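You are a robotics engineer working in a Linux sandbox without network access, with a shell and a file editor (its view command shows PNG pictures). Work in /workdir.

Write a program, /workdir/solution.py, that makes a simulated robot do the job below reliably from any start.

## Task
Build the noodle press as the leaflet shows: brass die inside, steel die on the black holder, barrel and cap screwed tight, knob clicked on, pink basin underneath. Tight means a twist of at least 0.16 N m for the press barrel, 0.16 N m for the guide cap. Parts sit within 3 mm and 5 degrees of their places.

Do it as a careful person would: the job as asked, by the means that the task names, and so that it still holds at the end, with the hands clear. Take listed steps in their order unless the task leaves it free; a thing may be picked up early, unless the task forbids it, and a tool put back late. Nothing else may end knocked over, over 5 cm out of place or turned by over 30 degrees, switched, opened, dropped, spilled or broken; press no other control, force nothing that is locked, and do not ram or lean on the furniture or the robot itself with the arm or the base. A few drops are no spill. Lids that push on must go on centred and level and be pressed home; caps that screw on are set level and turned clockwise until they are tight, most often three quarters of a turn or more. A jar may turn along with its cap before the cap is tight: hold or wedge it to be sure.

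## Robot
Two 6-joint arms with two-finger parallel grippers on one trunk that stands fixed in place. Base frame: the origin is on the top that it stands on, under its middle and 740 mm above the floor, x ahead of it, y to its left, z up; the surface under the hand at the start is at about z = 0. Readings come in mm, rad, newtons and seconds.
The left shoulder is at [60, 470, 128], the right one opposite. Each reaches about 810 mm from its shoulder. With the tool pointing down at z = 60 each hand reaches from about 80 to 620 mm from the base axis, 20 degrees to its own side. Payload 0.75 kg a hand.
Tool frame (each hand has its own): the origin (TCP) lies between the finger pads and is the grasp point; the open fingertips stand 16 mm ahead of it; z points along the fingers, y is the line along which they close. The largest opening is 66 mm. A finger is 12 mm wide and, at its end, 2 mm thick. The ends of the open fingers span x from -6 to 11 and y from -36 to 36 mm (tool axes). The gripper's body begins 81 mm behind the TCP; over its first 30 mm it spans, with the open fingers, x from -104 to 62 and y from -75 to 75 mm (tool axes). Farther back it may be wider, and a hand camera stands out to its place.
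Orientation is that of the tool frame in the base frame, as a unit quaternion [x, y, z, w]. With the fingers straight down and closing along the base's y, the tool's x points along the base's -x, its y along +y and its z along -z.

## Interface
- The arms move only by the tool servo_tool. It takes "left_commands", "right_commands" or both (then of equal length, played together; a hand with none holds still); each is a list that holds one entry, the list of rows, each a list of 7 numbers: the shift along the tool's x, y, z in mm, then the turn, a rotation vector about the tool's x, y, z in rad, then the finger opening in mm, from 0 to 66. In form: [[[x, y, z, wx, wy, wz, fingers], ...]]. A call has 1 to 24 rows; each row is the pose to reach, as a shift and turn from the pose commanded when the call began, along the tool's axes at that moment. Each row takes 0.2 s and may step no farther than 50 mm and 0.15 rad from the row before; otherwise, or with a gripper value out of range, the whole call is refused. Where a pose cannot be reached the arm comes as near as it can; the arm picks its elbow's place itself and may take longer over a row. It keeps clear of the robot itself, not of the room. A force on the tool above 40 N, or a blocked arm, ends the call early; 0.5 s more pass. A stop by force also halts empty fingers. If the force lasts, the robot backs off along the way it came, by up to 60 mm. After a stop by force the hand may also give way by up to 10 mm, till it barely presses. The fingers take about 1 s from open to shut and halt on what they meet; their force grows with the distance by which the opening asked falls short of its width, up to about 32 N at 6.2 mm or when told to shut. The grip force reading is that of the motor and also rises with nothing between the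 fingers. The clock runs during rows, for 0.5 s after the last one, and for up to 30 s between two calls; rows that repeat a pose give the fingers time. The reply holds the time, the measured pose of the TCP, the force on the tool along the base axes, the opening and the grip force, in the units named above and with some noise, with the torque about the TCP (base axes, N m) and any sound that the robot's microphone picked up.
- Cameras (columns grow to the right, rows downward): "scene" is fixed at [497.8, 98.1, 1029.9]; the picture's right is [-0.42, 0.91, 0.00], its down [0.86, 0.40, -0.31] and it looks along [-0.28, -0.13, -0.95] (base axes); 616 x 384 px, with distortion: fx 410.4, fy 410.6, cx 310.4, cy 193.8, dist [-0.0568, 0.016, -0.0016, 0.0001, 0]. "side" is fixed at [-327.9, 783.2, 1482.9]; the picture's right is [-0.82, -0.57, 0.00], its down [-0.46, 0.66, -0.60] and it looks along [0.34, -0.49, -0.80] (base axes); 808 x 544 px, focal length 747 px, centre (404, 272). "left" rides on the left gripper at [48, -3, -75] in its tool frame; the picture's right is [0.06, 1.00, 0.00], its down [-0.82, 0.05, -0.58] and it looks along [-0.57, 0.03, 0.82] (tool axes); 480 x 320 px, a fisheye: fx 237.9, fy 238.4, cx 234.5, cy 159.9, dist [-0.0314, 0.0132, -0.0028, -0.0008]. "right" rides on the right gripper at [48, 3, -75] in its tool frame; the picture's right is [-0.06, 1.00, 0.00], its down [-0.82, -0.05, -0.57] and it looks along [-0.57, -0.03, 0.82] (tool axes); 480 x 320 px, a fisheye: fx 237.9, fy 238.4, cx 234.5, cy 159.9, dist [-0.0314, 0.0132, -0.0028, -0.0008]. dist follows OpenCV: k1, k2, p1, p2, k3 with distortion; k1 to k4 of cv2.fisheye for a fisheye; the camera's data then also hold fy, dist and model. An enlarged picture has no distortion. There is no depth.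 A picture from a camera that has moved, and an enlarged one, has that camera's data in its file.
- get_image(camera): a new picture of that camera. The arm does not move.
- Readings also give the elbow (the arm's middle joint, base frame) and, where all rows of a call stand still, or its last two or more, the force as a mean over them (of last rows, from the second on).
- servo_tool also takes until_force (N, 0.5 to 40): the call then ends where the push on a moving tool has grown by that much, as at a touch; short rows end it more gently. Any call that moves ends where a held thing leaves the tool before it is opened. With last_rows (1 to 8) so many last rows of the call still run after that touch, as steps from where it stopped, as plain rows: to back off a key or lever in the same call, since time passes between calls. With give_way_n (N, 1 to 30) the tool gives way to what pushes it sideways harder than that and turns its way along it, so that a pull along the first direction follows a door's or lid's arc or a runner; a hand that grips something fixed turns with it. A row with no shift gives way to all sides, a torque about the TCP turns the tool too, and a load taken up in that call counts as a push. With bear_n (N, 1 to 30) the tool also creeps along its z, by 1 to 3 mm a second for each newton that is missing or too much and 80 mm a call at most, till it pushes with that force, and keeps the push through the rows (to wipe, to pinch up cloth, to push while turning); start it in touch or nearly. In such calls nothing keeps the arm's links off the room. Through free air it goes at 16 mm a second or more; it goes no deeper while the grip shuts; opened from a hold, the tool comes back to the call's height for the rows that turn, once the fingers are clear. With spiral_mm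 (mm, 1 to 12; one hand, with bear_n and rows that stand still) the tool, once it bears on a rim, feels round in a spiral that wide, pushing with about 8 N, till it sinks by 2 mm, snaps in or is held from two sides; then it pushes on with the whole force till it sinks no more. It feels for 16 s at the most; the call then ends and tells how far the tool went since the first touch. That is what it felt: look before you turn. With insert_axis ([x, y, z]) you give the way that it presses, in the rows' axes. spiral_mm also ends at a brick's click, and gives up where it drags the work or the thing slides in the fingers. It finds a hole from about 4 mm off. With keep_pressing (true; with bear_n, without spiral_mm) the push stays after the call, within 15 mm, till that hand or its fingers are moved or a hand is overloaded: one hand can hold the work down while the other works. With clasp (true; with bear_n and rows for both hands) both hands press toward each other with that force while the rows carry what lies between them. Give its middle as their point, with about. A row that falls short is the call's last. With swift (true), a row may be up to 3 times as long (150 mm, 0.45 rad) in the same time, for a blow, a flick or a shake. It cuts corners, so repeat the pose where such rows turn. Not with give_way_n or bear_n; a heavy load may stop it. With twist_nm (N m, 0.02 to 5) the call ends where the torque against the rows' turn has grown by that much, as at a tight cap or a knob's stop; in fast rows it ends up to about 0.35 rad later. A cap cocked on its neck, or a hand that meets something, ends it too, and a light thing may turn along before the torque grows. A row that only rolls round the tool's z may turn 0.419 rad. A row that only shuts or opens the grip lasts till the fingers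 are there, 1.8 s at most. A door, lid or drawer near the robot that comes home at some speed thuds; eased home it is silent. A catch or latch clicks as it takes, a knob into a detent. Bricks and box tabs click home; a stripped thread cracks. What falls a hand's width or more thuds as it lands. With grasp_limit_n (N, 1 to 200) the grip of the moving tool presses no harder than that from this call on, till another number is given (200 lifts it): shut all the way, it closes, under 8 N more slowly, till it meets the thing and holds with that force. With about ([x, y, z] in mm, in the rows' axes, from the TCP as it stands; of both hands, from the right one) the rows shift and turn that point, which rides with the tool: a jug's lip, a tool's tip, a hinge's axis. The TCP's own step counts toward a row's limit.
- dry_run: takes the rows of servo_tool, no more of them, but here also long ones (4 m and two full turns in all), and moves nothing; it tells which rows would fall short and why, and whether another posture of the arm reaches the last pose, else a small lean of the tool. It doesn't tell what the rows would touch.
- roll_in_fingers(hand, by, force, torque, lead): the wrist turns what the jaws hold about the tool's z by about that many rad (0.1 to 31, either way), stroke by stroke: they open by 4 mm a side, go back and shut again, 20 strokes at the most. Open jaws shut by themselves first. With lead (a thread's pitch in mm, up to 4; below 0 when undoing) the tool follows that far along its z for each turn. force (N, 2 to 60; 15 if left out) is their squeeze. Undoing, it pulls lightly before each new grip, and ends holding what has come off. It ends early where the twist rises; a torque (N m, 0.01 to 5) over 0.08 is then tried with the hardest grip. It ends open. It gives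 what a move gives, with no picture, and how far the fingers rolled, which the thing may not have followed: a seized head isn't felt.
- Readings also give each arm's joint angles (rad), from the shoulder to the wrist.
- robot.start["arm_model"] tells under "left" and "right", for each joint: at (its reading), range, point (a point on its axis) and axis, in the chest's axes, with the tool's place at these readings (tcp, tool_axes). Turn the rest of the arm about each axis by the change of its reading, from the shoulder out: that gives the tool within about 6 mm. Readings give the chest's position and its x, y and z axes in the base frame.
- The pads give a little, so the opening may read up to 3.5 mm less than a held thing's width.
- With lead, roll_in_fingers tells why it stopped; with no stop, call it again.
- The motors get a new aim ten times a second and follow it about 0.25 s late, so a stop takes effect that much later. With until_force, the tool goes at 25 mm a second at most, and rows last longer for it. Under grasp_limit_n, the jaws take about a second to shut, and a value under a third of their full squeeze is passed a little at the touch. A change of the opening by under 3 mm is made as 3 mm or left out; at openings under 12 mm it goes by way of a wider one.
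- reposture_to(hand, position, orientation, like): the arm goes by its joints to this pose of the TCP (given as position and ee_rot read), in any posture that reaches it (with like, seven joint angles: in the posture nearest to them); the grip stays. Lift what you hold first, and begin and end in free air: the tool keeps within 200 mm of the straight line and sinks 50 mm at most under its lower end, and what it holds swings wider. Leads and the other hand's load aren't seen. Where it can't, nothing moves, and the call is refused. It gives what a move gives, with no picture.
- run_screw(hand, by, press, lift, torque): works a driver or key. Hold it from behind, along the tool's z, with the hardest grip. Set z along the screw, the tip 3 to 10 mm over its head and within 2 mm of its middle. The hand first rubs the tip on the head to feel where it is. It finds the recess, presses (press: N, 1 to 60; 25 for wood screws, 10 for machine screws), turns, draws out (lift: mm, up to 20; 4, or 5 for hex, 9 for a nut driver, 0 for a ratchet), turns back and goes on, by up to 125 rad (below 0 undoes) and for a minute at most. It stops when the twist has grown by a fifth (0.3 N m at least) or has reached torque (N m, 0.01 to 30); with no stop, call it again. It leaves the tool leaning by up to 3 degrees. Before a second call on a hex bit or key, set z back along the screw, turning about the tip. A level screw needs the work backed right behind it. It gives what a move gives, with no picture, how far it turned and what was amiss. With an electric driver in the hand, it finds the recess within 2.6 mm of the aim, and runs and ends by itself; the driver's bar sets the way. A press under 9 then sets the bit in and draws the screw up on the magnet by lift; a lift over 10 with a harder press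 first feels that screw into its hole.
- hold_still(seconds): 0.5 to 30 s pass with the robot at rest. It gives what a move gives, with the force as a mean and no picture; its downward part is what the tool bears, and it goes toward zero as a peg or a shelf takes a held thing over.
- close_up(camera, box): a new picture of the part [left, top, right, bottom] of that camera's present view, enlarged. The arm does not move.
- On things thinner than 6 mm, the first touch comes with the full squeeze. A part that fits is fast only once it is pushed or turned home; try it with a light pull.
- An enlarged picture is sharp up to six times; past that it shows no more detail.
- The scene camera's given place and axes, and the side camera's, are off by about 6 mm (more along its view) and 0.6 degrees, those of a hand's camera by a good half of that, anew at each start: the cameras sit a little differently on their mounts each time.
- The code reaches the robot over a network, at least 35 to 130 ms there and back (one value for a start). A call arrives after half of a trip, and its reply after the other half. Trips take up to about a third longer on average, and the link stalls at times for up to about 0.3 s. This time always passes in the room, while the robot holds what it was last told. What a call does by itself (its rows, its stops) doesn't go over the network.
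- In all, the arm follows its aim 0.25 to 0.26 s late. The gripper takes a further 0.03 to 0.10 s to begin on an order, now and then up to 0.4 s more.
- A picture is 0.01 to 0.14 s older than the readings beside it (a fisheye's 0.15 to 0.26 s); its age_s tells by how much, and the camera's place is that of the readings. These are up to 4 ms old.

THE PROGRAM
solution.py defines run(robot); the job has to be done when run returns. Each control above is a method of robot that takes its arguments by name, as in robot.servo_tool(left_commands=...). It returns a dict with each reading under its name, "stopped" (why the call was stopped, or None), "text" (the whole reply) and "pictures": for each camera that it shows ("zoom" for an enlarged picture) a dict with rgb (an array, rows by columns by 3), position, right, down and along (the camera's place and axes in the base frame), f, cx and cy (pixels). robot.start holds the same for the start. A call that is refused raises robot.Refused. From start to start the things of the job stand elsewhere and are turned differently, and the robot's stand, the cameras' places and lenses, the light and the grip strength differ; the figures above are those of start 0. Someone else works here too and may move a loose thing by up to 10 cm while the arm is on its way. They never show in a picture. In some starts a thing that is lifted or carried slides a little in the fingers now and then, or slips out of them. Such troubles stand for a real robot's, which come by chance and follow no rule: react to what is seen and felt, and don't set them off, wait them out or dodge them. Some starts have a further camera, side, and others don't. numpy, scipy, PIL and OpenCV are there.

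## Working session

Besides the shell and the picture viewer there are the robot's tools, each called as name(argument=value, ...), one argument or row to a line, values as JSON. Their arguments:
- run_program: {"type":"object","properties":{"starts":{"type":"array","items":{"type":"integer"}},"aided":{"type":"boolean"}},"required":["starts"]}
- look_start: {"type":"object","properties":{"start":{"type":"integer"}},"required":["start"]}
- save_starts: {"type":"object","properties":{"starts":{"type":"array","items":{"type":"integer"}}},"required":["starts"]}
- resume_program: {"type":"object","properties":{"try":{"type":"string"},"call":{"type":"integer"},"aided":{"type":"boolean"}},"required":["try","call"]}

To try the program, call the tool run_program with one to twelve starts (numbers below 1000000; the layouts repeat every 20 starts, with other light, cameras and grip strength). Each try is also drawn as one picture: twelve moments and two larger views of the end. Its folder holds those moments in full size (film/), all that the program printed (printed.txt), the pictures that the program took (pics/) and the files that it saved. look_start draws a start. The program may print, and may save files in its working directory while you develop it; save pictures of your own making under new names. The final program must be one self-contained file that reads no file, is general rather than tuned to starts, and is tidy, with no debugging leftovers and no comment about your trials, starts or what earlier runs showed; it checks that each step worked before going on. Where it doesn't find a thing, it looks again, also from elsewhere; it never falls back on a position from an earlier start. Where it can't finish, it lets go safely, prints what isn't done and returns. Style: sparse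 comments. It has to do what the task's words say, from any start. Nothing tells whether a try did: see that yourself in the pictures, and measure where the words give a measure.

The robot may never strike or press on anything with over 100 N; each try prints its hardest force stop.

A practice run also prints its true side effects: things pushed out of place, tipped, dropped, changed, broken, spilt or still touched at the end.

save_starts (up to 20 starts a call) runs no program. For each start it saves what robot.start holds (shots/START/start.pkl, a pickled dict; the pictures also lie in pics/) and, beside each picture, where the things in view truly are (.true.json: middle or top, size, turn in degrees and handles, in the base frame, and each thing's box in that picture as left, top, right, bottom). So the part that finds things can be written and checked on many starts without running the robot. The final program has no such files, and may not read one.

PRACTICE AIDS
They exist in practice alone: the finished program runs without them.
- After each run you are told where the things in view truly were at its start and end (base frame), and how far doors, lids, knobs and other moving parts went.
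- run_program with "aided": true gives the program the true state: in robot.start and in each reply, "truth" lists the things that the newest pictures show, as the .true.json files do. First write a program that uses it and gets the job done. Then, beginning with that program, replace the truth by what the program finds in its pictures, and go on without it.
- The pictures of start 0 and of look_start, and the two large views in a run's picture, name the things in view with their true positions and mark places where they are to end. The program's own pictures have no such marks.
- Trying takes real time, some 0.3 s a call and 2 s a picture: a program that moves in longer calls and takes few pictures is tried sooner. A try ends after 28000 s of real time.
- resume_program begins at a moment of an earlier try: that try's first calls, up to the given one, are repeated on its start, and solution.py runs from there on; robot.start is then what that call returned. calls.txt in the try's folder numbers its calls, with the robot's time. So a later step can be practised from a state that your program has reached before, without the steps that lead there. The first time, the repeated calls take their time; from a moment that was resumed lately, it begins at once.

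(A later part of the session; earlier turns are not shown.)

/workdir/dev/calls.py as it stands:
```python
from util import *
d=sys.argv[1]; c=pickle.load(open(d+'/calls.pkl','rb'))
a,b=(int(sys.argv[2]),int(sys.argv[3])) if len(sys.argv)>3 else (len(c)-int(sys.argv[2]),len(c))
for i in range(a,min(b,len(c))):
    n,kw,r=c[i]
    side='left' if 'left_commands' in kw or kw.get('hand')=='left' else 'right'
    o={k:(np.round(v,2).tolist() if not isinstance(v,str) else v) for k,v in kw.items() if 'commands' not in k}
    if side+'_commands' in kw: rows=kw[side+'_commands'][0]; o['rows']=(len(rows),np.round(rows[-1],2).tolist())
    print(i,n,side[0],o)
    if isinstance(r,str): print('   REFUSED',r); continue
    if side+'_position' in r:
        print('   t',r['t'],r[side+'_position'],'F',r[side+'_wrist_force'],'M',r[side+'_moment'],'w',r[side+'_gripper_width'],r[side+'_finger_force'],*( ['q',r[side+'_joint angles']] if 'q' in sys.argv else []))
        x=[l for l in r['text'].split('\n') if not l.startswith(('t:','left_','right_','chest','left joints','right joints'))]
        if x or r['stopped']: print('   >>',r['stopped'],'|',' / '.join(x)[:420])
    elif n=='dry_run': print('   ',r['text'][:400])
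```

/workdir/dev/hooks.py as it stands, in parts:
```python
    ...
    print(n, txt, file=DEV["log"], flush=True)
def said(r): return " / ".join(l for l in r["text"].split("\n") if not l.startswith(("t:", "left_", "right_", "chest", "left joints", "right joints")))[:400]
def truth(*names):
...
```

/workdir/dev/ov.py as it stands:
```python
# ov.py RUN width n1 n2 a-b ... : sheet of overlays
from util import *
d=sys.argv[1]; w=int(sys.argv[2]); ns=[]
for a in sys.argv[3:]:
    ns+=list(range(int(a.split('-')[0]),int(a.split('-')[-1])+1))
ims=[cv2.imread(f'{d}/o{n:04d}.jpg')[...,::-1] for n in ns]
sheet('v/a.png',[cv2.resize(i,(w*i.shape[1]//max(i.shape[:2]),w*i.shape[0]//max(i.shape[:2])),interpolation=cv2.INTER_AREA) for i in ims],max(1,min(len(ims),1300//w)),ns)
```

```bash
cd /workdir && for s in 51 53 50; do echo == $s; grep -v -E "recognise|see stand|fingers |errors" runs/032_start$s/log.txt | cut -c1-220 | head -42; done
```

```text
== 51
36 stand [313.17  60.98   0.  ]
42 leaflet 0.38 [573.17  58.98   0.  ] 0.00
54 PLAN basin left 17.00 30
57 measure basin 0.92 [ 1.18  0.8  -1.58] [-0.65  0.2   0.  ] #35
60 measure basin 0.91 [-0.03 -0.9  -0.59] [-1.45 -0.09  0.  ] #36
63 measure basin 0.89 [0.19 0.97 1.44] [-0.51 -0.29  0.  ] #37
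65 gripped 4.50 33.10 [-0.85 -1.25 -1.25]
67 measure basin 0.50 [-0.18  0.76  0.36] [ 0.09  0.85 -0.  ] #38
67 measure basin 0.47 [-0.31  0.88  0.44] [ 0.15  0.88 -0.  ] #39
67 TROUBLE no way to set the basin on
68 TRUTH {'name': 'noodle basin', 'centre': [127.0, 166.0, 69.0], 'yaw': -46.0, 'tilt': 3, 'foot_top_z': [40.0, 97.0]}
77 PLAN basin left 17.00 30
80 measure basin 0.95 [ 4.88 -7.86 -0.89] [1.06 0.23 0.01] #40
81 measure barrel 0.59 [ 3.55 -1.04 -0.39] [-0.06 -0.07  0.39] #41
84 measure basin 0.80 [-0.14  0.47 -0.47] [ 0.54 -0.35  0.  ] #42
87 measure basin 0.88 [ 0.18 -0.22  1.  ] [ 0.06 -0.75 -0.  ] #43
88 gripped 3.30 32.90 [ 0.32 -0.75 -0.37]
90 measure basin 0.29 [-1.55  1.11  0.67] [0.76 1.59 0.02] #44
90 measure basin 0.43 [-2.51 -0.83  7.6 ] [-3.04 -9.41 -0.11] #45
90 TROUBLE the basin is not seen in the fingers
91 TRUTH {'name': 'noodle basin', 'centre': [288.0, 348.0, 69.0], 'yaw': 5.0, 'tilt': 2, 'foot_top_z': [42.0, 96.0]}
100 PLAN basin left 17.00 30
103 measure basin 0.27 [21.27 21.37  1.36] [0.32 0.17 0.  ] #46
103 TROUBLE the basin is not where it should be
104 TRUTH {'name': 'noodle basin', 'centre': [343.0, 409.0, 24.0], 'yaw': -26.0, 'tilt': 0, 'foot_top_z': [0.0, 47.0]}
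108 PLAN basin left 17.00 30
111 measure basin 0.93 [ 0.39 -0.36  0.05] [ 0.07 -0.26  0.  ] #48
114 measure basin 0.89 [ 0.12 -0.2   0.03] [ 0.06 -0.72 -0.  ] #49
117 measure basin 0.94 [ 0.55 -0.62  0.78] [-0.33 -0.92 -0.  ] #50
120 gripped 3.20 32.70 [-0.26  0.14 -0.25]
122 measure basin 0.19 [ 0.37 -0.22 -0.85] [-0.01 -0.25 -0.  ] #51
122 measure basin 0.33 [  2.81   1.34 -10.89] [2.86 1.7  0.02] #52
122 TROUBLE the basin is not seen in the fingers
123 TRUTH {'name': 'noodle basin', 'centre': [341.0, 408.0, 71.0], 'yaw': -24.0, 'tilt': 2, 'foot_top_z': [45.0, 97.0]}
132 PLAN basin left 17.00 30
135 measure basin 0.20 [-2.22 11.15  1.57] [ 0.28 -0.06  0.  ] #53
135 TROUBLE the basin is not where it should be
136 TRUTH {'name': 'noodle basin', 'centre': [356.0, 423.0, 24.0], 'yaw': -24.0, 'tilt': 0, 'foot_top_z': [0.0, 47.0]}
140 PLAN basin left 17.00 30
143 measure basin 0.92 [-0.2  -1.72  0.03] [ 0.11 -0.03  0.  ] #55
146 measure basin 0.88 [0.14 0.16 0.13] [-0.07 -0.84 -0.  ] #56
149 measure basin 0.95 [ 0.08 -0.48  0.58] [-0.19 -0.86 -0.  ] #57
== 53
38 stand [318.24  56.77   0.  ]
44 leaflet 0.42 [566.24  36.77   0.  ] -4.00
63 PLAN basin left 17.00 30
66 measure basin 0.93 [ 1.44  0.26 -0.47] [ 0.12 -0.02  0.  ] #55
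69 measure basin 0.95 [-0.03  0.03  0.57] [ 0.38 -0.34 -0.  ] #56
72 measure basin 0.97 [ 0.12 -0.19  0.28] [ 0.51 -0.61 -0.  ] #57
73 gripped 4.60 27.00 [0.61 1.32 0.07]
76 measure basin 0.12 [0.42 0.34 0.1 ] [-0.21 -0.07  0.  ] #58
76 measure basin 0.23 [ 3.45  2.48 -3.4 ] [ 1.02 -1.53 -0.01] #59
76 TROUBLE the basin is not seen in the fingers
77 TRUTH {'name': 'noodle basin', 'centre': [206.0, 294.0, 70.0], 'yaw': 99.0, 'tilt': 1, 'foot_top_z': [45.0, 95.0]}
86 PLAN basin left 17.00 30
89 measure basin 0.15 [-1.45 -4.53  0.55] [-0.02 -0.19  0.  ] #60
89 TROUBLE the basin is not where it should be
90 TRUTH {'name': 'noodle basin', 'centre': [315.0, 381.0, 24.0], 'yaw': 10.0, 'tilt': 0, 'foot_top_z': [0.0, 47.0]}
96 PLAN basin left 17.00 30
99 measure basin 0.97 [0.61 0.07 1.23] [-0.42 -0.17 -0.  ] #62
102 measure basin 0.96 [0.22 0.3  0.29] [-0.2  -0.61  0.  ] #63
105 measure basin 0.96 [ 1.02 -0.25  0.79] [-0.33 -0.92 -0.  ] #64
107 gripped 3.20 26.90 [ 0.04 -0.12 -0.55]
109 measure basin 0.18 [ 0.27 -1.   -0.5 ] [-0.7 -0.4 -0. ] #65
109 measure basin 0.14 [ 5.68 -7.38 -4.15] [2.02 1.39 0.  ] #66
109 TROUBLE the basin is not seen in the fingers
110 TRUTH {'name': 'noodle basin', 'centre': [310.0, 386.0, 71.0], 'yaw': 17.0, 'tilt': 1, 'foot_top_z': [45.0, 96.0]}
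119 PLAN basin left 17.00 30
123 measure basin 0.20 [  7.88 -10.24  -2.79] [-0.36 -0.06 -0.  ] #67
123 TROUBLE the basin is not where it should be
124 TRUTH {'name': 'noodle basin', 'centre': [260.0, 314.0, 24.0], 'yaw': -1.0, 'tilt': 0, 'foot_top_z': [0.0, 47.0]}
128 PLAN basin left 17.00 30
131 measure basin 0.91 [-0.44 -0.06  0.17] [-0.24  0.01 -0.  ] #69
132 measure barrel 0.70 [ 0.95 -0.75  1.93] [ 0.12 -1.08  0.19] #70
135 measure basin 0.94 [ 0.56 -0.06  0.21] [ 0.11 -0.61 -0.  ] #71
138 measure basin 0.98 [-0.28  0.08 -0.05] [ 0.27 -0.72  0.  ] #72
139 gripped 4.90 26.80 [ 0.55  1.43 -0.4 ]
142 measure basin 0.13 [ 0.02 -0.36  0.45] [-0.05  0.08  0.  ] #73
142 measure basin 0.00 [-1.11 -1.93  4.61] [-0.06 -2.95 -0.03] #74
142 TROUBLE the basin is not seen in the fingers
143 TRUTH {'name': 'noodle basin', 'centre': [259.0, 312.0, 68.0], 'yaw': 0.0, 'tilt': 2, 'foot_top_z': [42.0, 93.0]}
152 PLAN basin left 17.00 30
155 measure basin 0.13 [-1.07 -6.42  2.65] [-0.02  0.21 -0.  ] #75
155 TROUBLE the basin is not where it should be
156 TRUTH {'name': 'noodle basin', 'centre': [321.0, 385.0, 24.0], 'yaw': -69.0, 'tilt': 0, 'foot_top_z': [0.0, 47.0]}
== 50
37 stand [211.16  60.51   0.  ]
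43 leaflet 0.42 [471.16  58.51   0.  ] 0.00
69 PLAN basin left 17.00 19
72 measure basin 0.99 [ 0.96  0.52 -1.16] [-0.29 -0.11 -0.  ] #76
75 measure basin 0.91 [-0.32 -0.2   0.16] [-0.32  0.02 -0.  ] #77
78 measure basin 0.92 [-0.05 -0.64 -0.41] [-1.16 -0.29  0.  ] #78
80 gripped 3.20 32.10 [ 0.73 -0.55  0.56]
83 measure basin 0.54 [-0.83  0.43  2.68] [-0.19  0.6   0.01] #79
83 measure basin 0.66 [-0.63  1.12  2.6 ] [-0.44  0.64  0.01] #80
83 TROUBLE no way to set the basin on
84 TRUTH {'name': 'noodle basin', 'centre': [101.0, 216.0, 67.0], 'yaw': -14.0, 'tilt': 3, 'foot_top_z': [39.0, 95.0]}
87 TROUBLE no place to put the basin down
88 TRUTH {'name': 'noodle basin', 'centre': [98.0, 217.0, 76.0], 'yaw': -14.0, 'tilt': 3, 'foot_top_z': [48.0, 105.0]}
91 TROUBLE no place to put the basin down
92 TRUTH {'name': 'noodle basin', 'centre': [97.0, 217.0, 85.0], 'yaw': -14.0, 'tilt': 3, 'foot_top_z': [56.0, 114.0]}
95 TROUBLE no place to put the basin down
96 TRUTH {'name': 'noodle basin', 'centre': [96.0, 218.0, 94.0], 'yaw': -15.0, 'tilt': 4, 'foot_top_z': [65.0, 123.0]}
99 TROUBLE no place to put the basin down
100 TRUTH {'name': 'noodle basin', 'centre': [95.0, 219.0, 104.0], 'yaw': -15.0, 'tilt': 4, 'foot_top_z': [75.0, 133.0]}
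103 TROUBLE no place to put the basin down
104 TRUTH {'name': 'noodle basin', 'centre': [95.0, 217.0, 115.0], 'yaw': -15.0, 'tilt': 4, 'foot_top_z': [86.0, 144.0]}
107 TROUBLE no place to put the basin down
108 TRUTH {'name': 'noodle basin', 'centre': [94.0, 219.0, 123.0], 'yaw': -16.0, 'tilt': 4, 'foot_top_z': [94.0, 153.0]}
111 TROUBLE no place to put the basin down
112 TRUTH {'name': 'noodle basin', 'centre': [93.0, 220.0, 133.0], 'yaw': -16.0, 'tilt': 4, 'foot_top_z': [104.0, 163.0]}
113 END cpu 22.22
```

```bash
cd /workdir/dev && python ov.py ../runs/032_start53 430 57 58 59 60 65 66 && cp v/a.png ../v/a.png 2>/dev/null; ls v ../v 2>/dev/null | head; cat util.py
```

```text
../v:
a.png
b.png
scenes0.png
scenes12.png
scenes18.png
scenes6.png
import sys,glob,pickle,json; sys.path.insert(0,'/workdir/dev')
from core import *
np.set_printoptions(suppress=True,linewidth=200,precision=2)
def overlay(view,model,T,others=(),k=1,crop=None,flip=False,size=None):
    E=visible_edges(view,model,T,others); im=view.rgb
    if crop:
        c=view.project(carry(T,model.middle)); h=crop*view.scale(carry(T,model.middle)); k=size/(2*h); o=c-h
        im=cv2.warpAffine(im,np.array([[k,0,-o[0]*k],[0,k,-o[1]*k]]),(size,size),flags=cv2.INTER_CUBIC)
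    else: o=np.zeros(2)-.5+.5/k; im=cv2.resize(im,None,fx=k,fy=k,interpolation=cv2.INTER_CUBIC)
    im=np.ascontiguousarray(im)
    if len(E):
        sc=view.scale(carry(T,model.middle))
        P,uv,n,off,f=seek_edges(view,E,T,max(2,.8*sc))
        for u,g,ok in zip(uv,off,f):
            cv2.circle(im,tuple(int(round(x*8)) for x in (u-o)*k),8,(0,255,0) if ((ok>0)&(abs(g)<max(.9,.3*sc))).any() else (0,80,255),-1,cv2.LINE_AA,3)
    return im[::-1,::-1] if flip else im
def sheet(path,ims,cols,labels=None):
    h=max(i.shape[0] for i in ims); w=max(i.shape[1] for i in ims); rows=(len(ims)+cols-1)//cols
    M=np.zeros((rows*h,cols*w,3),np.uint8)
    for k,i in enumerate(ims):
        i=np.ascontiguousarray(i).copy()
        if labels: cv2.putText(i,str(labels[k]),(3,14),0,0.45,(255,0,255),1)
        M[k//cols*h:k//cols*h+i.shape[0],k%cols*w:k%cols*w+i.shape[1]]=i
    cv2.imwrite(path,M[...,::-1])
def loadpic(path):
    d=json.load(open(path+'.json')); d={k:(np.array(v) if isinstance(v,list) else v) for k,v in d.items()}
    d['rgb']=cv2.imread(path+'.png')[...,::-1].copy(); return d
class Replay:
    """plays back a recorded run"""
    class Refused(Exception): pass
    def __init__(s,d):
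        s.d=d; s.log=pickle.load(open(d+'/calls.pkl','rb')); s.files=sorted(glob.glob(d+'/pics/*.png'),key=lambda f:(int(f.split('/')[-1].split('_')[0]),f)); s.n=0
        s.start=s.log[0][2]
        for k,p in s.start['pictures'].items(): p['rgb']=cv2.imread(f'{d}/pics/000_{k}.png')[...,::-1].copy()
        s.files=[f for f in s.files if '/000_' not in f]; i=0
        for name,kw,r in s.log[1:]:
            if isinstance(r,dict):
                for k,p in r['pictures'].items(): p['file']=s.files[i]; i+=1
    def reply(s,n):
        r=s.log[n][2]
        if isinstance(r,str): raise s.Refused(r)
        return {**r,'pictures':{k:{**p,'rgb':cv2.imread(p['file'])[...,::-1].copy()} for k,p in r['pictures'].items()}}
    def __getattr__(s,name):
        def call(**kw):
            s.n+=1
            if s.n>=len(s.log) or s.log[s.n][0]!=name: raise SystemExit(f'replay ends at {s.n} {name}')
            return s.reply(s.n)
        return call
```

```bash
cd /workdir && python dev/ov.py runs/032_start53 430 57 58 59 60 65 66
```

```text
(no output)
```

View /workdir/v/a.png

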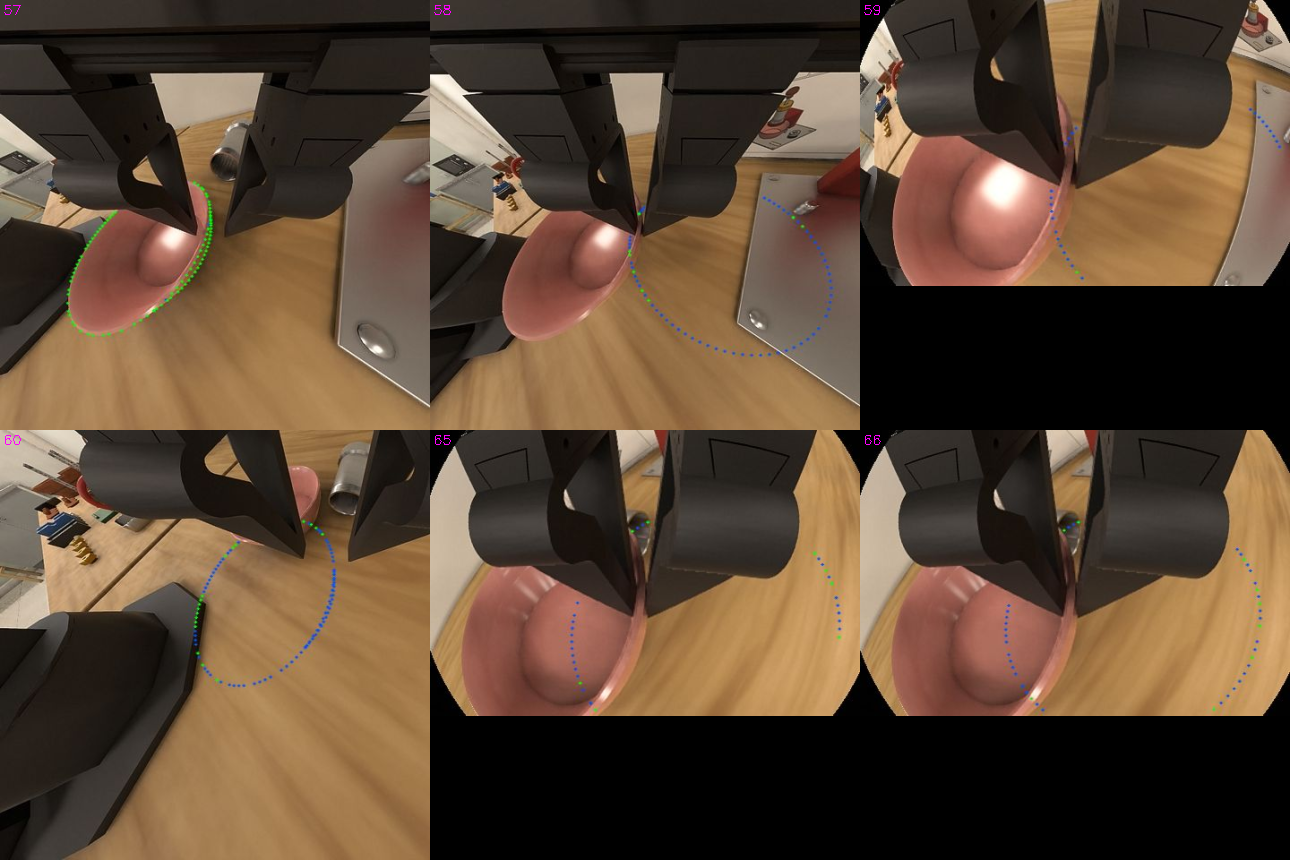

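```bash
cd /workdir && grep -v -E "recognise|see stand|fingers |errors| sight " runs/032_start52/log.txt | cut -c1-200 | sed -n 14,175p
```

```text
95 measure basin 0.85 [-0.46  0.04  0.29] [-0.38 -0.38 -0.  ] #67
98 measure basin 0.95 [ 0.33 -0.19  1.06] [-0.72 -0.76  0.  ] #68
100 gripped 4.60 32.90 [-0.42  1.43 -0.31]
103 measure basin 0.88 [ 0.28 -6.39 -1.06] [ 1.36 -1.79 -0.02] #69
106 measure basin 0.92 [ 0.14 -0.3  -0.46] [ 0.09  0.   -0.  ] #71
110 measure basin 0.88 [ 0.23  0.31 -0.09] [ 0.34  0.05 -0.  ] #73
110 off [-17.25  -0.64   0.44] 0.64
113 measure basin 0.87 [-0.42  0.43 -0.59] [0.33 0.23 0.  ] #75
113 off [-1.6   2.86  0.06] 0.92
116 measure basin 0.89 [ 0.26 -0.51  0.12] [-0.05  0.07  0.  ] #77
116 off [-1.7   0.25 -1.34] 0.45
119 measure basin 0.90 [ 0.03 -0.04  0.01] [-0.03 -0.06 -0.  ] #79
119 off [-0.65  0.47 -1.73] 0.21
123 measure basin 0.84 [0.06 0.07 0.28] [-0.15 -0.08  0.  ] #81
123 seated [ 0.3  -1.61 -0.16] 0.61 [-3.8, 5.5, 5.8]
128 measure basin 0.86 [0.43 1.03 0.61] [ 0.51 -0.05  0.  ] #83
128 inspect basin [ 0.74 -0.98 -0.08] 0.50
128 DONE basin
129 TRUTH {'name': 'noodle basin', 'centre': [317.0, 9.0, 28.0], 'yaw': 8.0, 'tilt': 0, 'foot_top_z': [4.0, 51.0]}
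129 PLAN steel die right 5.00 15
133 measure steel die 0.95 [ 0.86  0.68 -2.24] [-0.53  0.43  0.01] #84
134 measure knob 0.98 [-0.2   1.23 -2.31] [-0.14 -0.28 -0.  ] #85
137 measure steel die 0.97 [-0.05  0.01  0.86] [-0.18  0.18  0.  ] #86
140 measure steel die 0.98 [-0.08 -0.09  0.63] [ 0.22 -0.11 -0.  ] #87
141 gripped 40.30 33.30 [-0.06  0.01 -0.17]
144 measure steel die 0.98 [-0.64  1.33  0.07] [ 0.02  0.03 -0.  ] #88
148 measure steel die 0.99 [ 0.02  0.03 -0.09] [ 0.12 -0.03 -0.  ] #90
151 measure steel die 0.99 [-0.03 -0.11  0.03] [ 0.05  0.13 -0.  ] #92
151 off [-0.01 -0.34  0.54] 0.40
155 measure steel die 0.99 [ 0.02 -0.   -0.03] [-0.01 -0.04 -0.  ] #94
155 seated [1.52 1.38 3.33] 0.37 [1.4, 1.9, 4.0]
156   >> stopped in row 5 (right hand): it sank and bears again, or is held from two sides; the commanded pose is now the measured one the right tool went since the first touch: [-0.3, -0.6, -3.2] / s
158 measure steel die 0.97 [-0.01  0.11  0.12] [ 0.27 -0.02  0.  ] #96
158 seated [1.05 0.77 0.29] 0.19 [1.7, 1.1, 1.1]
163 measure steel die 0.97 [ 0.75 -0.05 -0.5 ] [-0.4  -0.44  0.  ] #98
163 inspect steel die [ 0.93  0.76 -0.3 ] 0.55
163 DONE steel die
164 TRUTH {'name': 'coarse die', 'centre': [353.0, -98.0, 21.0], 'yaw': -119.0, 'tilt': 0, 'foot_top_z': [13.0, 28.0]}
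164 PLAN brass die right 10.00 46
167 measure brass die 0.99 [ 1.01  0.44 -0.91] [-0.07 -0.3  -0.  ] #99
168 measure plunger 0.99 [-0.66  0.04  2.49] [ 0.45 -0.05  0.  ] #100
171 measure brass die 1.00 [-0.32 -0.32  0.35] [0.07 0.05 0.  ] #101
174 measure brass die 1.00 [-0.22  0.16  0.35] [ 0.1  -0.01 -0.  ] #102
176 gripped 40.30 32.60 [-0.28 -0.3  -0.28]
179 measure brass die 1.00 [-0.32  1.08  0.14] [ 0.13  0.03 -0.  ] #103
182 measure brass die 0.99 [-0.18  0.39 -4.28] [ 0.26  0.09 -0.  ] #105
184 measure brass die 0.99 [ 0.09 -0.16  0.17] [ 0.01  0.01 -0.  ] #107
184 off [ 0.51 -1.31  3.63] 0.31
188 measure brass die 1.00 [ 0.    0.07 -0.14] [0.02 0.1  0.  ] #109
188 off [ 1.14  0.59 -0.89] 0.13
192 measure brass die 1.00 [0.12 0.1  0.12] [ 0.04 -0.06 -0.  ] #111
192 off [ 0.36  0.23 -0.89] 0.21
196 measure brass die 0.99 [-0.14 -0.03 -0.12] [ 0.08 -0.06 -0.  ] #113
196 seated [2.39 1.59 3.35] 0.41 [-2.4, -2.6, 2.3]
197   >> stopped in row 5 (right hand): it sank and bears again, or is held from two sides; the commanded pose is now the measured one the right tool went since the first touch: [-0.5, -0.7, -3.7] / s
199 measure brass die 0.98 [0.   0.01 0.01] [ 0.44  0.21 -0.  ] #115
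199 seated [ 1.43  0.35 -0.31] 0.52 [3.8, 7.1, 4.6]
204 measure brass die 0.99 [ 0.96  0.04 -0.31] [ 0.14 -0.53 -0.  ] #117
204 inspect brass die [ 1.49  0.31 -0.57] 0.25
204 DONE brass die
205 TRUTH {'name': 'fine die', 'centre': [318.0, 11.0, 96.0], 'yaw': -6.0, 'tilt': 0, 'foot_top_z': [88.0, 103.0]}
205 PLAN barrel left 60.00 40
210 measure barrel 0.72 [ 1.85 -0.58  1.1 ] [-0.17  0.18 -0.  ] #118
213 measure barrel 0.61 [-0.13  0.04  0.  ] [-0.07  0.08  0.02] #119
216 measure barrel 0.64 [ 0.21 -0.07 -0.22] [ 0.11 -0.11  0.21] #120
218 gripped 49.70 32.70 [-1.16  0.69  0.64]
221 measure barrel 0.74 [-0.74 -1.24 -0.18] [-0.03 -0.02 -0.63] #121
225 measure barrel 0.79 [-0.38 -0.29 -0.04] [-0.25  1.83  0.03] #123
227 measure barrel 0.77 [-0.02  0.04 -0.  ] [ 0.01  0.   -0.  ] #125
227 off [-0.25  4.32  3.62] 1.61
235 measure barrel 0.78 [ 0.04 -0.02 -0.02] [ 0.04 -0.18 -0.  ] #127
235 off [ 0.37  2.88 -3.05] 0.56
245 measure barrel 0.78 [-0.01  0.02 -0.01] [-0.    0.08  0.  ] #129
245 off [ 0.63  2.8  -2.92] 0.65
250 measure barrel 0.77 [ 0.01 -0.03 -0.  ] [0.04 0.05 0.  ] #131
250 off [-0.15  2.9  -2.68] 0.34
256 measure barrel 0.78 [-0.25 -0.11 -0.04] [ 0.12  0.14 -0.  ] #133
256 seated [ 0.63 -0.57  0.37] 0.31 [8.5, -11.5, 5.9]
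261 measure barrel 0.79 [ 0.16  3.34 -2.09] [ 0.45 -0.15  0.  ] #135
261 inspect barrel [ 0.27 -0.07 -0.7 ] 0.22
261 strokes left 0.00 -270.00 -510.00
266   >> stopped in row 3 (left hand): the force on the tool passed its limit at 49 N (the readings are from after the stop); the commanded pose is now the measured one stops so far: 1, the hardest at
268   >> stopped in row 13 (left hand): the force on the tool passed its limit at 40 N (the readings are from after the stop); the commanded pose is now the measured one stops so far: 2, the hardest a
268 TROUBLE the left arm was stopped: stopped in row 13 (left hand): the force on the tool passed its limit at 40 N (the readings are from after the stop); the commanded pose is now the measured one
269 TRUTH {'name': 'press barrel', 'centre': [317.0, 10.0, 134.0], 'yaw': 41.0, 'tilt': 0, 'foot_top_z': [92.0, 177.0]}
270   >> None stops so far: 2, the hardest at 49 N
271   >> None stops so far: 2, the hardest at 49 N
272   >> None stops so far: 2, the hardest at 49 N
273   >> None stops so far: 2, the hardest at 49 N
273 strokes left 0.00 -270.00 -510.00
274   >> None stops so far: 2, the hardest at 49 N
276   >> None stops so far: 2, the hardest at 49 N
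277   >> None stops so far: 2, the hardest at 49 N
279   >> None stops so far: 2, the hardest at 49 N
280   >> None stops so far: 2, the hardest at 49 N
281   >> None stops so far: 2, the hardest at 49 N
282   >> None stops so far: 2, the hardest at 49 N
283   >> None stops so far: 2, the hardest at 49 N
284   >> None stops so far: 2, the hardest at 49 N
285   >> None stops so far: 2, the hardest at 49 N
285 stroke 0.00 49.90 -509.84 0.13 [5.6, -11.7, -4.0] None
286   >> None stops so far: 2, the hardest at 49 N
287   >> None stops so far: 2, the hardest at 49 N
288   >> None stops so far: 2, the hardest at 49 N
289   >> None stops so far: 2, the hardest at 49 N
291   >> None stops so far: 2, the hardest at 49 N
292   >> None stops so far: 2, the hardest at 49 N
293   >> None stops so far: 2, the hardest at 49 N
294   >> None stops so far: 2, the hardest at 49 N
294 stroke 0.67 49.90 -510.14 0.20 [10.3, -19.8, 1.4] None
295   >> None stops so far: 2, the hardest at 49 N
296   >> None stops so far: 2, the hardest at 49 N
297   >> None stops so far: 2, the hardest at 49 N
298   >> None stops so far: 2, the hardest at 49 N
300   >> None stops so far: 2, the hardest at 49 N
301   >> None stops so far: 2, the hardest at 49 N
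302   >> None stops so far: 2, the hardest at 49 N
303   >> None stops so far: 2, the hardest at 49 N
303 stroke 1.33 49.90 -509.78 0.16 [7.8, -16.7, 0.3] None
304   >> None stops so far: 2, the hardest at 49 N
305   >> None stops so far: 2, the hardest at 49 N
306   >> None stops so far: 2, the hardest at 49 N
307   >> None stops so far: 2, the hardest at 49 N
309   >> None stops so far: 2, the hardest at 49 N
310   >> None stops so far: 2, the hardest at 49 N
311   >> None stops so far: 2, the hardest at 49 N
312   >> None stops so far: 2, the hardest at 49 N
313   >> None stops so far: 2, the hardest at 49 N
313 stroke 2.00 49.90 -510.35 0.12 [6.5, -14.9, -1.6] None
314   >> None stops so far: 2, the hardest at 49 N
315   >> None stops so far: 2, the hardest at 49 N
316   >> None stops so far: 2, the hardest at 49 N
317   >> None stops so far: 2, the hardest at 49 N
319   >> None stops so far: 2, the hardest at 49 N
320   >> None stops so far: 2, the hardest at 49 N
321   >> None stops so far: 2, the hardest at 49 N
322   >> stopped in row 19 (left hand): the torque grew by the amount asked; the commanded pose is now the measured one stops so far: 2, the hardest at 49 N / stopped in row 19 (left hand): the torque
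322 stroke 2.67 49.90 -394.67 -0.44 [-1.8, 3.5, -0.3] stopped in row 19 (left hand): the torque grew by the amount asked; the commanded pose is now the measured one
323   >> None stops so far: 2, the hardest at 49 N
323 tighten 0.43
324   >> None stops so far: 2, the hardest at 49 N
324 tighten 0.62
325   >> None stops so far: 2, the hardest at 49 N
326   >> None stops so far: 2, the hardest at 49 N
327   >> None stops so far: 2, the hardest at 49 N
329 measure barrel 0.62 [-1.44  1.68  2.03] [-0.49 -1.04  0.  ] #145
329 screwed True 3.02 2.03 1.15
329 DONE barrel
330 TRUTH {'name': 'press barrel', 'centre': [317.0, 10.0, 128.0], 'yaw': 39.0, 'tilt': 0, 'foot_top_z': [86.0, 171.0]}
330 PLAN plunger right 30.00 64
331   >> None stops so far: 2, the hardest at 49 N
332   >> None stops so far: 2, the hardest at 49 N
333   >> None stops so far: 2, the hardest at 49 N
335 measure plunger 0.91 [-0.91  0.29  1.72] [ 0.84 -0.76  0.  ] #146
336   >> None stops so far: 2, the hardest at 49 N
338 measure plunger 0.84 [0.67 0.63 1.14] [0.11 0.21 0.  ] #147
339   >> None stops so far: 2, the hardest at 49 N
340 measure plunger 0.82 [ 0.46  0.07 -0.12] [-0.09  0.51  0.  ] #148
341   >> None stops so far: 2, the hardest at 49 N
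342   >> None stops so far: 2, the hardest at 49 N
342 gripped 10.80 32.90 [-0.81 -0.69 -0.95]
343   >> None stops so far: 2, the hardest at 49 N
```

```bash
cd /workdir && sed -i 's/"left joints", "right joints")))\[:400\]/"left joints", "right joints", "stops so far")))[:300]/' dev/hooks.py && cat > dev/lg.sh <<'E'
#!/bin/sh
# lg.sh RUN from to : filtered log between call numbers
grep -v -E "recognise|see stand|fingers (left|right)|errors|None stops so far${4:+|$4}" /workdir/runs/$1/log.txt | awk -v a=${2:-0} -v b=${3:-99999} '$1>=a && $1<=b' | sed -e 's/the commanded pose is now the measured one//g; s/(the readings are from after the stop)//' | cut -c1-${W:-170}
E
chmod +x dev/lg.sh; dev/lg.sh 032_start52 342 535; python dev/calls.py runs/032_start52 225 269 | cut -c1-200
```

```text
342 gripped 10.80 32.90 [-0.81 -0.69 -0.95]
344 measure plunger 0.45 [0.17 1.18 3.3 ] [ 4.1  -4.04 -0.04] #149
344 measure plunger 0.47 [0.25 1.23 3.38] [ 4.34 -4.4  -0.04] #150
344 TROUBLE the plunger is not seen in the fingers
345 TRUTH {'name': 'press plunger', 'centre': [382.0, -192.0, 85.0], 'yaw': -130.0, 'tilt': 0, 'foot_top_z': [22.0, 148.0]}
354 PLAN plunger right 30.00 64
357 measure plunger 0.43 [-10.14  -7.74  -2.62] [ 0.09 -0.65 -0.01] #151
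357 TROUBLE the plunger is not where it should be
358 TRUTH {'name': 'press plunger', 'centre': [263.0, -313.0, 63.0], 'yaw': -129.0, 'tilt': 0, 'foot_top_z': [0.0, 125.0]}
362 PLAN plunger right 30.00 64
365 measure plunger 0.95 [-0.05 -0.29  1.15] [ 0.25 -0.37 -0.  ] #153
366 measure cap 0.89 [-2.4   0.86  1.17] [ 0.67 -0.11  0.  ] #154
367 measure knob 0.98 [ 0.   -0.21 -2.71] [ 0.44 -0.19  0.  ] #155
370 measure plunger 0.87 [1.1  1.04 0.79] [0.04 0.27 0.  ] #156
372 measure plunger 0.79 [ 0.61 -0.54  0.19] [-0.39  0.48  0.  ] #157
378 gripped 10.80 32.70 [-2.78 -0.6  -1.06]
380 measure plunger 0.86 [-0.76  0.56 -0.57] [-0.    1.68 -0.01] #158
382 sight 0.95 [ 0.87 -1.59 -2.36] [0.14 0.31 0.14] #159
382 measure plunger 0.74 [-0.58 -1.87  0.38] [ 1.5  -0.54 -0.01] #160
383 sight 0.91 [ 0.23  0.99 -0.2 ] [0.16 0.12 0.22] #161
383 measure plunger 0.77 [-0.03 -0.12  0.31] [-0.09  0.03  0.  ] #162
383 off [ 1.93  1.67 -0.55] 0.47
388 sight 0.89 [ 0.06  0.37 -0.26] [0.14 0.18 0.16] #163
388 measure plunger 0.79 [ 0.68  1.72 -0.07] [ 1.41 -1.08  0.01] #164
388 off [ 3.24  2.57 -0.64] 1.66
396 sight 0.89 [-0.09 -0.29  0.39] [0.27 0.14 0.1 ] #165
396 measure plunger 0.79 [0.42 0.93 0.63] [-0.5  -0.09  0.  ] #166
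396 off [ 1.03  1.4  -0.38] 0.61
398 sight 0.92 [-0.18 -0.04 -0.04] [0.21 0.18 0.09] #167
398 measure plunger 0.81 [ 0.1   0.16 -0.34] [ 1.66 -0.76  0.01] #168
398 off [ 1.19  1.51 -1.09] 0.85
402   >> None the right tool went since the first touch: [-1.4, -2.0, -1.9] / stops so far: 2, the hardest at 49 N
402 FELT 174.76 [316.43   8.43 172.85]
402 TROUBLE the plunger is caught on its way down
403 TRUTH {'name': 'press plunger', 'centre': [318.0, 10.0, 232.0], 'yaw': -95.0, 'tilt': 5, 'foot_top_z': [167.0, 297.0]}
412 PLAN plunger right 30.00 64
415 measure plunger 0.34 [14.85 12.62  0.63] [-0.15  0.16 -0.  ] #169
415 TROUBLE the plunger is not where it should be
416 TRUTH {'name': 'press plunger', 'centre': [295.0, -293.0, 63.0], 'yaw': -123.0, 'tilt': 0, 'foot_top_z': [0.0, 125.0]}
421 PLAN plunger right 30.00 64
425 measure plunger 0.91 [-0.16 -0.    1.48] [ 0.5  -0.73 -0.  ] #171
426 measure cap 0.88 [-0.24  0.22  2.17] [ 0.15 -0.18  0.  ] #172
429 measure plunger 0.86 [0.85 1.18 0.73] [0.24 0.2  0.  ] #173
431 measure plunger 0.85 [0.31 0.95 0.9 ] [-0.01  0.85  0.  ] #174
433 gripped 10.80 33.00 [ 0.53 -0.72 -0.15]
435 measure plunger 0.84 [-0.23  0.74 -0.32] [0.19 1.19 0.  ] #175
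437 sight 0.95 [ 1.56 -1.03 -0.21] [0.17 0.22 0.08] #176
437 measure plunger 0.79 [-0.16 -0.58  0.01] [ 0.41 -0.24  0.01] #177
438 sight 0.99 [-1.01  0.84 -0.56] [0.15 0.16 0.2 ] #178
438 measure plunger 0.80 [-0.01 -0.01 -0.09] [ 0.09 -0.05  0.  ] #179
438 off [-2.44 -0.19  3.99] 0.74
442 sight 0.95 [ 0.21  0.05 -0.5 ] [0.19 0.18 0.19] #180
442 measure plunger 0.81 [0.04 0.04 0.07] [-0.1   0.05  0.  ] #181
442 off [-0.08 -0.8  -0.28] 0.46
451 sight 0.74 [-2.35 -2.12  2.92] [0.39 0.03 0.17] #182
451 measure plunger 0.80 [-0.14  1.55 -4.25] [-3.82  2.45  0.  ] #183
451 seated [ 1.02  4.69 -0.9 ] 3.60 [-1.7, -0.8, 4.6]
455 sight 0.74 [-0.66 -0.39  1.41] [0.32 0.28 0.32] #184
456 measure plunger 0.96 [-1.49 -7.68 -0.48] [ 1.72 -1.67  0.02] #185
456 inspect plunger [ 1.01  1.07 -1.31] 1.29
456 DONE plunger
457 TRUTH {'name': 'press plunger', 'centre': [317.0, 10.0, 166.0], 'yaw': -86.0, 'tilt': 0, 'foot_top_z': [103.0, 228.0]}
457 PLAN cap right 20.00 38
461 measure cap 0.85 [1.83 1.39 1.42] [ 0.07 -0.38 -0.  ] #186
464 measure cap 0.87 [ 0.01  0.25 -0.46] [-0.16 -0.27 -0.  ] #187
467 measure cap 0.90 [ 0.12  0.13 -0.41] [-0.08  0.14 -0.  ] #188
469 gripped 59.00 32.50 [ 0.05  1.04 -0.32]
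472 measure cap 0.83 [-0.05  0.07  0.05] [ 0.01  0.37 -0.  ] #189
475 sight 0.75 [ 0.42 -2.58 -0.06] [0.13 0.12 0.1 ] #190
476 measure cap 0.78 [ 0.09  0.16 -0.01] [-0.09  0.14 -0.  ] #191
477 sight 0.74 [-0.56  1.66  0.44] [0.23 0.15 0.1 ] #192
478 measure cap 0.77 [-0.12  0.01 -0.01] [ 0.1   0.05 -0.  ] #193
478 off [-0.29  1.37  0.94] 1.53
487 sight 0.73 [-0.52 -0.09  0.76] [-0.07 -0.33 -0.14] #194
488 measure cap 0.77 [ 0.06 -0.09 -0.06] [ 0.03 -0.01 -0.  ] #195
488 off [ 3.12 -0.56 -0.84] 0.04
492 sight 0.74 [ 0.51  0.42 -0.71] [0.27 0.27 0.14] #196
493 measure cap 0.80 [ 0.25  0.22 -0.2 ] [0.5  0.11 0.  ] #197
493 off [-0.36  0.55  0.14] 0.37
498 sight 0.84 [-0.73 -0.1  -0.58] [-0.25 -0.05 -0.02] #198
499 measure cap 0.81 [-0.02  0.05 -0.23] [ 0.43 -0.39 -0.  ] #199
499 off [0.28 0.26 1.59] 0.72
502 sight 0.85 [0.37 0.64 0.56] [-0.07  0.03 -0.05] #200
503 measure cap 0.76 [-0.33  0.15  0.07] [-7.54  3.46 -0.06] #201
503 seated [-0.19  0.36  3.82] 7.22 [0.5, 2.3, 4.8]
504   >> stopped in row 5 (right hand): it sank and bears again, or is held from two sides;  the right tool went since the first touch: [-1.1, -2.5, -3.2] / stops so far:
505 sight 0.84 [ 0.01 -0.23 -0.05] [-0.05  0.05 -0.04] #202
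506 measure cap 0.86 [ 0.21 -0.41  0.45] [ 6.1  -2.51 -0.  ] #203
506 seated [-0.57 -1.07  1.02] 0.55 [0.8, 0.6, -1.7]
510 sight 0.91 [-0.02  0.48  0.05] [-0.07  0.1  -0.02] #204
511 measure cap 0.76 [ 0.91 -1.47 -1.38] [-0.41 -0.62 -0.01] #205
511 inspect cap [-0.8  -1.94  1.94] 0.53
511 strokes left 0.00 0.00 -220.00
516 sight 0.77 [ 0.82 -0.37  0.48] [-0.32 -0.2  -0.03] #206
519 sight 0.73 [-1.56  0.4   0.55] [ 0.4  -0.33  0.14] #207
525 TROUBLE the cap is not where it should be
526 TRUTH {'name': 'guide cap', 'centre': [321.0, 24.0, 172.0], 'yaw': 156.0, 'tilt': 34, 'foot_top_z': [145.0, 200.0]}
528 TROUBLE the left arm can't reach that far
529 TRUTH {'name': 'guide cap', 'centre': [321.0, 24.0, 172.0], 'yaw': 156.0, 'tilt': 34, 'foot_top_z': [145.0, 200.0]}
531 TROUBLE the left arm can't reach that far
532 TRUTH {'name': 'guide cap', 'centre': [321.0, 24.0, 173.0], 'yaw': 156.0, 'tilt': 36, 'foot_top_z': [144.0, 201.0]}
534 TROUBLE the left arm can't reach that far
535 TRUTH {'name': 'guide cap', 'centre': [321.0, 24.0, 173.0], 'yaw': 157.0, 'tilt': 36, 'foot_top_z': [144.0, 202.0]}
225 close_up r {'camera': 'left', 'box': [82.18, 0.0, 372.96, 290.78]}
226 get_image r {'camera': 'left'}
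227 close_up r {'camera': 'left', 'box': [83.11, 0.0, 372.36, 289.25]}
228 servo_tool l {'rows': (4, [8.37, -0.27, 5.19, -0.01, 0.03, 0.01, 0.0])}
   t 297.7 [317.6, 10.0, 150.1] F [-3.5, 3.6, -1.4] M [-0.21, -0.01, 0.13] w 49.7 32.0
229 servo_tool l {'rows': (2, [-1.91, -0.73, -0.01, 0.0, -0.01, 0.0, 0.0])}
   t 298.9 [317.5, 10.0, 150.1] F [3.3, -3.3, 1.0] M [-0.02, -0.07, 0.07] w 49.7 32.1
230 servo_tool l {'rows': (2, [-1.8, -0.68, -0.01, 0.0, -0.01, 0.0, 0.0])}
   t 299.9 [316.5, 11.2, 150.7] F [1.9, -2.7, -0.8] M [0.04, -0.18, 0.05] w 49.7 33.2
231 servo_tool l {'rows': (2, [-1.31, 0.86, -0.01, -0.0, -0.01, 0.0, 0.0])}
   t 300.9 [316.2, 10.9, 150.4] F [5.4, -4.9, -0.8] M [0.09, -0.03, -0.11] w 49.7 32.8
232 servo_tool l {'rows': (2, [-0.67, 0.77, -0.0, -0.0, -0.0, 0.0, 0.0])}
   t 302.1 [316.0, 10.8, 150.4] F [-4.0, 5.1, -3.3] M [0.02, -0.19, 0.0] w 49.7 32.0
233 servo_tool l {'rows': (2, [-0.41, 0.82, -0.0, -0.0, -0.0, 0.0, 0.0])}
   t 303.1 [316.0, 9.7, 150.7] F [-1.4, 1.8, -3.8] M [0.09, -0.08, -0.05] w 49.7 32.4
234 get_image r {'camera': 'left'}
235 close_up r {'camera': 'left', 'box': [82.97, 0.0, 372.25, 289.28]}
236 servo_tool l {'rows': (4, [5.45, -1.33, 0.06, 0.0, 0.03, -0.01, 0.0])}
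   t 304.8 [316.2, 7.8, 147.6] F [6.6, -7.3, -1.0] M [-0.04, -0.12, 0.16] w 49.7 32.5
237 servo_tool l {'rows': (4, [-0.32, -0.69, -0.81, 0.0, -0.0, 0.0, 0.0])}
   t 306.2 [314.8, 8.6, 147.4] F [-0.2, -3.0, -2.8] M [-0.04, -0.14, 0.0] w 49.7 32.5
238 servo_tool l {'rows': (4, [-0.61, -0.28, -0.95, -0.0, -0.0, -0.0, 0.0])}
   t 307.6 [314.5, 8.7, 147.8] F [-3.0, 0.7, -4.1] M [-0.32, -0.04, -0.08] w 49.7 32.2
239 servo_tool l {'rows': (4, [-0.47, -0.2, -0.92, -0.0, -0.0, -0.0, 0.0])}
   t 309.0 [314.9, 8.6, 146.9] F [6.7, -7.6, -1.3] M [-0.18, 0.07, -0.1] w 49.7 32.7
240 servo_tool l {'rows': (4, [-0.73, -0.1, -1.03, -0.0, -0.0, 0.0, 0.0])}
   t 310.4 [313.9, 9.5, 149.6] F [-3.6, 0.9, -4.0] M [-0.34, -0.12, 0.08] w 49.7 32.9
241 servo_tool l {'rows': (4, [-0.29, -0.09, -0.77, 0.0, 0.0, 0.0, 0.0])}
   t 311.8 [314.2, 10.5, 152.4] F [2.9, -4.3, -1.2] M [-0.21, 0.01, -0.15] w 49.7 32.2
242 servo_tool l {'rows': (2, [1.12, 1.01, -0.01, -0.01, 0.01, -0.0, 0.0])}
   t 312.8 [314.5, 10.3, 152.0] F [-4.2, 2.0, -3.2] M [-0.23, 0.06, -0.17] w 49.7 32.2
243 servo_tool l {'rows': (2, [0.72, 0.72, -0.0, -0.0, 0.0, -0.0, 0.0])}
   t 313.8 [315.6, 9.9, 151.1] F [-4.2, 1.9, -2.8] M [-0.19, 0.07, -0.12] w 49.7 32.1
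244 get_image r {'camera': 'left'}
245 close_up r {'camera': 'left', 'box': [83.02, 0.0, 372.39, 289.37]}
246 servo_tool l {'rows': (4, [-1.39, -1.4, -0.14, 0.01, -0.01, 0.0, 0.0])}
   t 315.6 [314.7, 9.2, 149.6] F [8.4, -10.0, -1.9] M [0.02, -0.04, -0.07] w 49.7 32.3
247 servo_tool l {'rows': (4, [-0.6, -0.12, -0.85, -0.0, -0.0, 0.0, 0.0])}
   t 316.9 [314.8, 9.3, 149.2] F [9.8, -12.0, -1.6] M [-0.1, 0.13, -0.07] w 49.7 32.1
248 servo_tool l {'rows': (4, [-0.42, -0.34, -0.59, 0.0, 0.0, 0.0, 0.0])}
   t 318.3 [315.0, 10.0, 151.4] F [8.2, -9.5, -1.4] M [-0.08, 0.09, -0.09] w 49.7 32.7
249 get_image r {'camera': 'left'}
250 close_up r {'camera': 'left', 'box': [82.97, 0.0, 372.34, 289.37]}
251 servo_tool l {'rows': (4, [-0.16, 0.03, -0.39, 0.0, 0.0, 0.0, 0.0])}
   t 320.1 [314.6, 10.3, 152.5] F [-0.4, -2.7, -3.2] M [-0.24, 0.04, -0.12] w 49.7 32.0
252 servo_tool l {'rows': (2, [0.9, 0.84, -0.0, -0.0, 0.0, -0.0, 0.0])}
   t 321.1 [315.0, 10.1, 151.5] F [-1.3, -0.9, -3.3] M [-0.14, 0.06, -0.02] w 49.7 32.6
253 servo_tool l {'rows': (8, [12.26, -0.99, 9.0, 0.01, -0.0, 0.0, 0.0])}
   t 323.4 [315.6, 7.4, 138.3] F [6.7, -11.7, -1.0] M [-0.07, -0.13, -0.01] w 49.7 32.7
254 servo_tool l {'bear_n': 3, 'insert_axis': [0.85, -0.01, 0.53], 'rows': (5, [0.0, 0.0, 0.0, 0.0, 0.0, 0.0, 0.0])}
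   t 324.9 [315.6, 7.4, 138.2] F [8.5, -11.5, 5.9] M [0.32, 0.09, -0.02] w 49.7 32.4
255 get_image r {'camera': 'left'}
256 close_up r {'camera': 'left', 'box': [83.06, 0.0, 372.4, 289.34]}
257 servo_tool l {'rows': (4, [-5.42, -4.48, -11.52, -0.02, 0.01, 0.01, 0.0])}
   t 326.8 [315.5, 7.6, 138.1] F [15.2, -22.8, 0.0] M [0.51, 0.36, -0.06] w 49.4 32.2
258 servo_tool l {'rows': (2, [0.0, 0.0, 0.0, 0.0, 0.0, 0.0, 64.0])}
   t 328.1 [320.6, 16.8, 135.6] F [11.2, -10.7, -0.5] M [0.0, 0.06, 0.15] w 63.6 0.1
259 servo_tool l {'rows': (6, [6.79, -1.98, -34.61, -0.0, 0.0, -0.01, 64.0])}
   t 329.8 [348.8, 39.6, 155.0] F [-8.2, 5.5, -1.3] M [-0.02, -0.04, 0.11] w 63.6 0.1
260 get_image r {'camera': 'left'}
261 close_up r {'camera': 'left', 'box': [154.07, 5.35, 352.05, 203.32]}
262 servo_tool l {'rows': (22, [-77.8, -15.01, -16.82, -0.55, 0.57, -1.44, 66.0])}
   t 335.9 [314.0, 34.1, 222.8] F [6.6, -8.9, 2.4] M [0.0, 0.07, -0.18] w 63.6 0.1
263 servo_tool l {'rows': (12, [-23.34, 12.34, 60.05, -0.26, -0.08, -0.55, 66.0])}
   t 339.0 [328.9, 18.6, 179.0] F [-1.9, 6.4, 6.5] M [-0.08, 0.13, 0.06] w 65.3 0.0
264 get_image r {'camera': 'left'}
265 servo_tool l {'rows': (7, [2.25, -3.62, 25.92, -0.0, 0.0, 0.01, 66.0])}
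   t 341.2 [329.7, 19.2, 176.1] F [-0.3, 6.8, 26.2] M [-0.58, 0.74, -0.32] w 64.6 0.0
266 servo_tool l {'rows': (21, [1.22, 2.57, 0.64, 0.01, 0.01, -2.09, 66.0])}
   t 342.3 [328.4, 22.7, 175.2] F [-0.5, 1.5, 0.5] M [0.05, 0.11, 0.13] w 65.8 0.0
   >> stopped in row 3 (left hand): the force on the tool passed its limit at 49 N (the readings are from after the stop); the commanded pose is now the measured one | stops so far: 1, the hardest at 
267 get_image r {'camera': 'left'}
268 servo_tool l {'rows': (22, [7.85, -18.66, 31.27, -0.04, 0.02, -1.53, 66.0])}
   t 345.6 [311.6, 22.8, 176.7] F [0.0, 1.0, 2.8] M [-0.16, -0.1, 0.12] w 65.0 0.2
   >> stopped in row 13 (left hand): the force on the tool passed its limit at 40 N (the readings are from after the stop); the commanded pose is now the measured one | stops so far: 2, the hardest at
```

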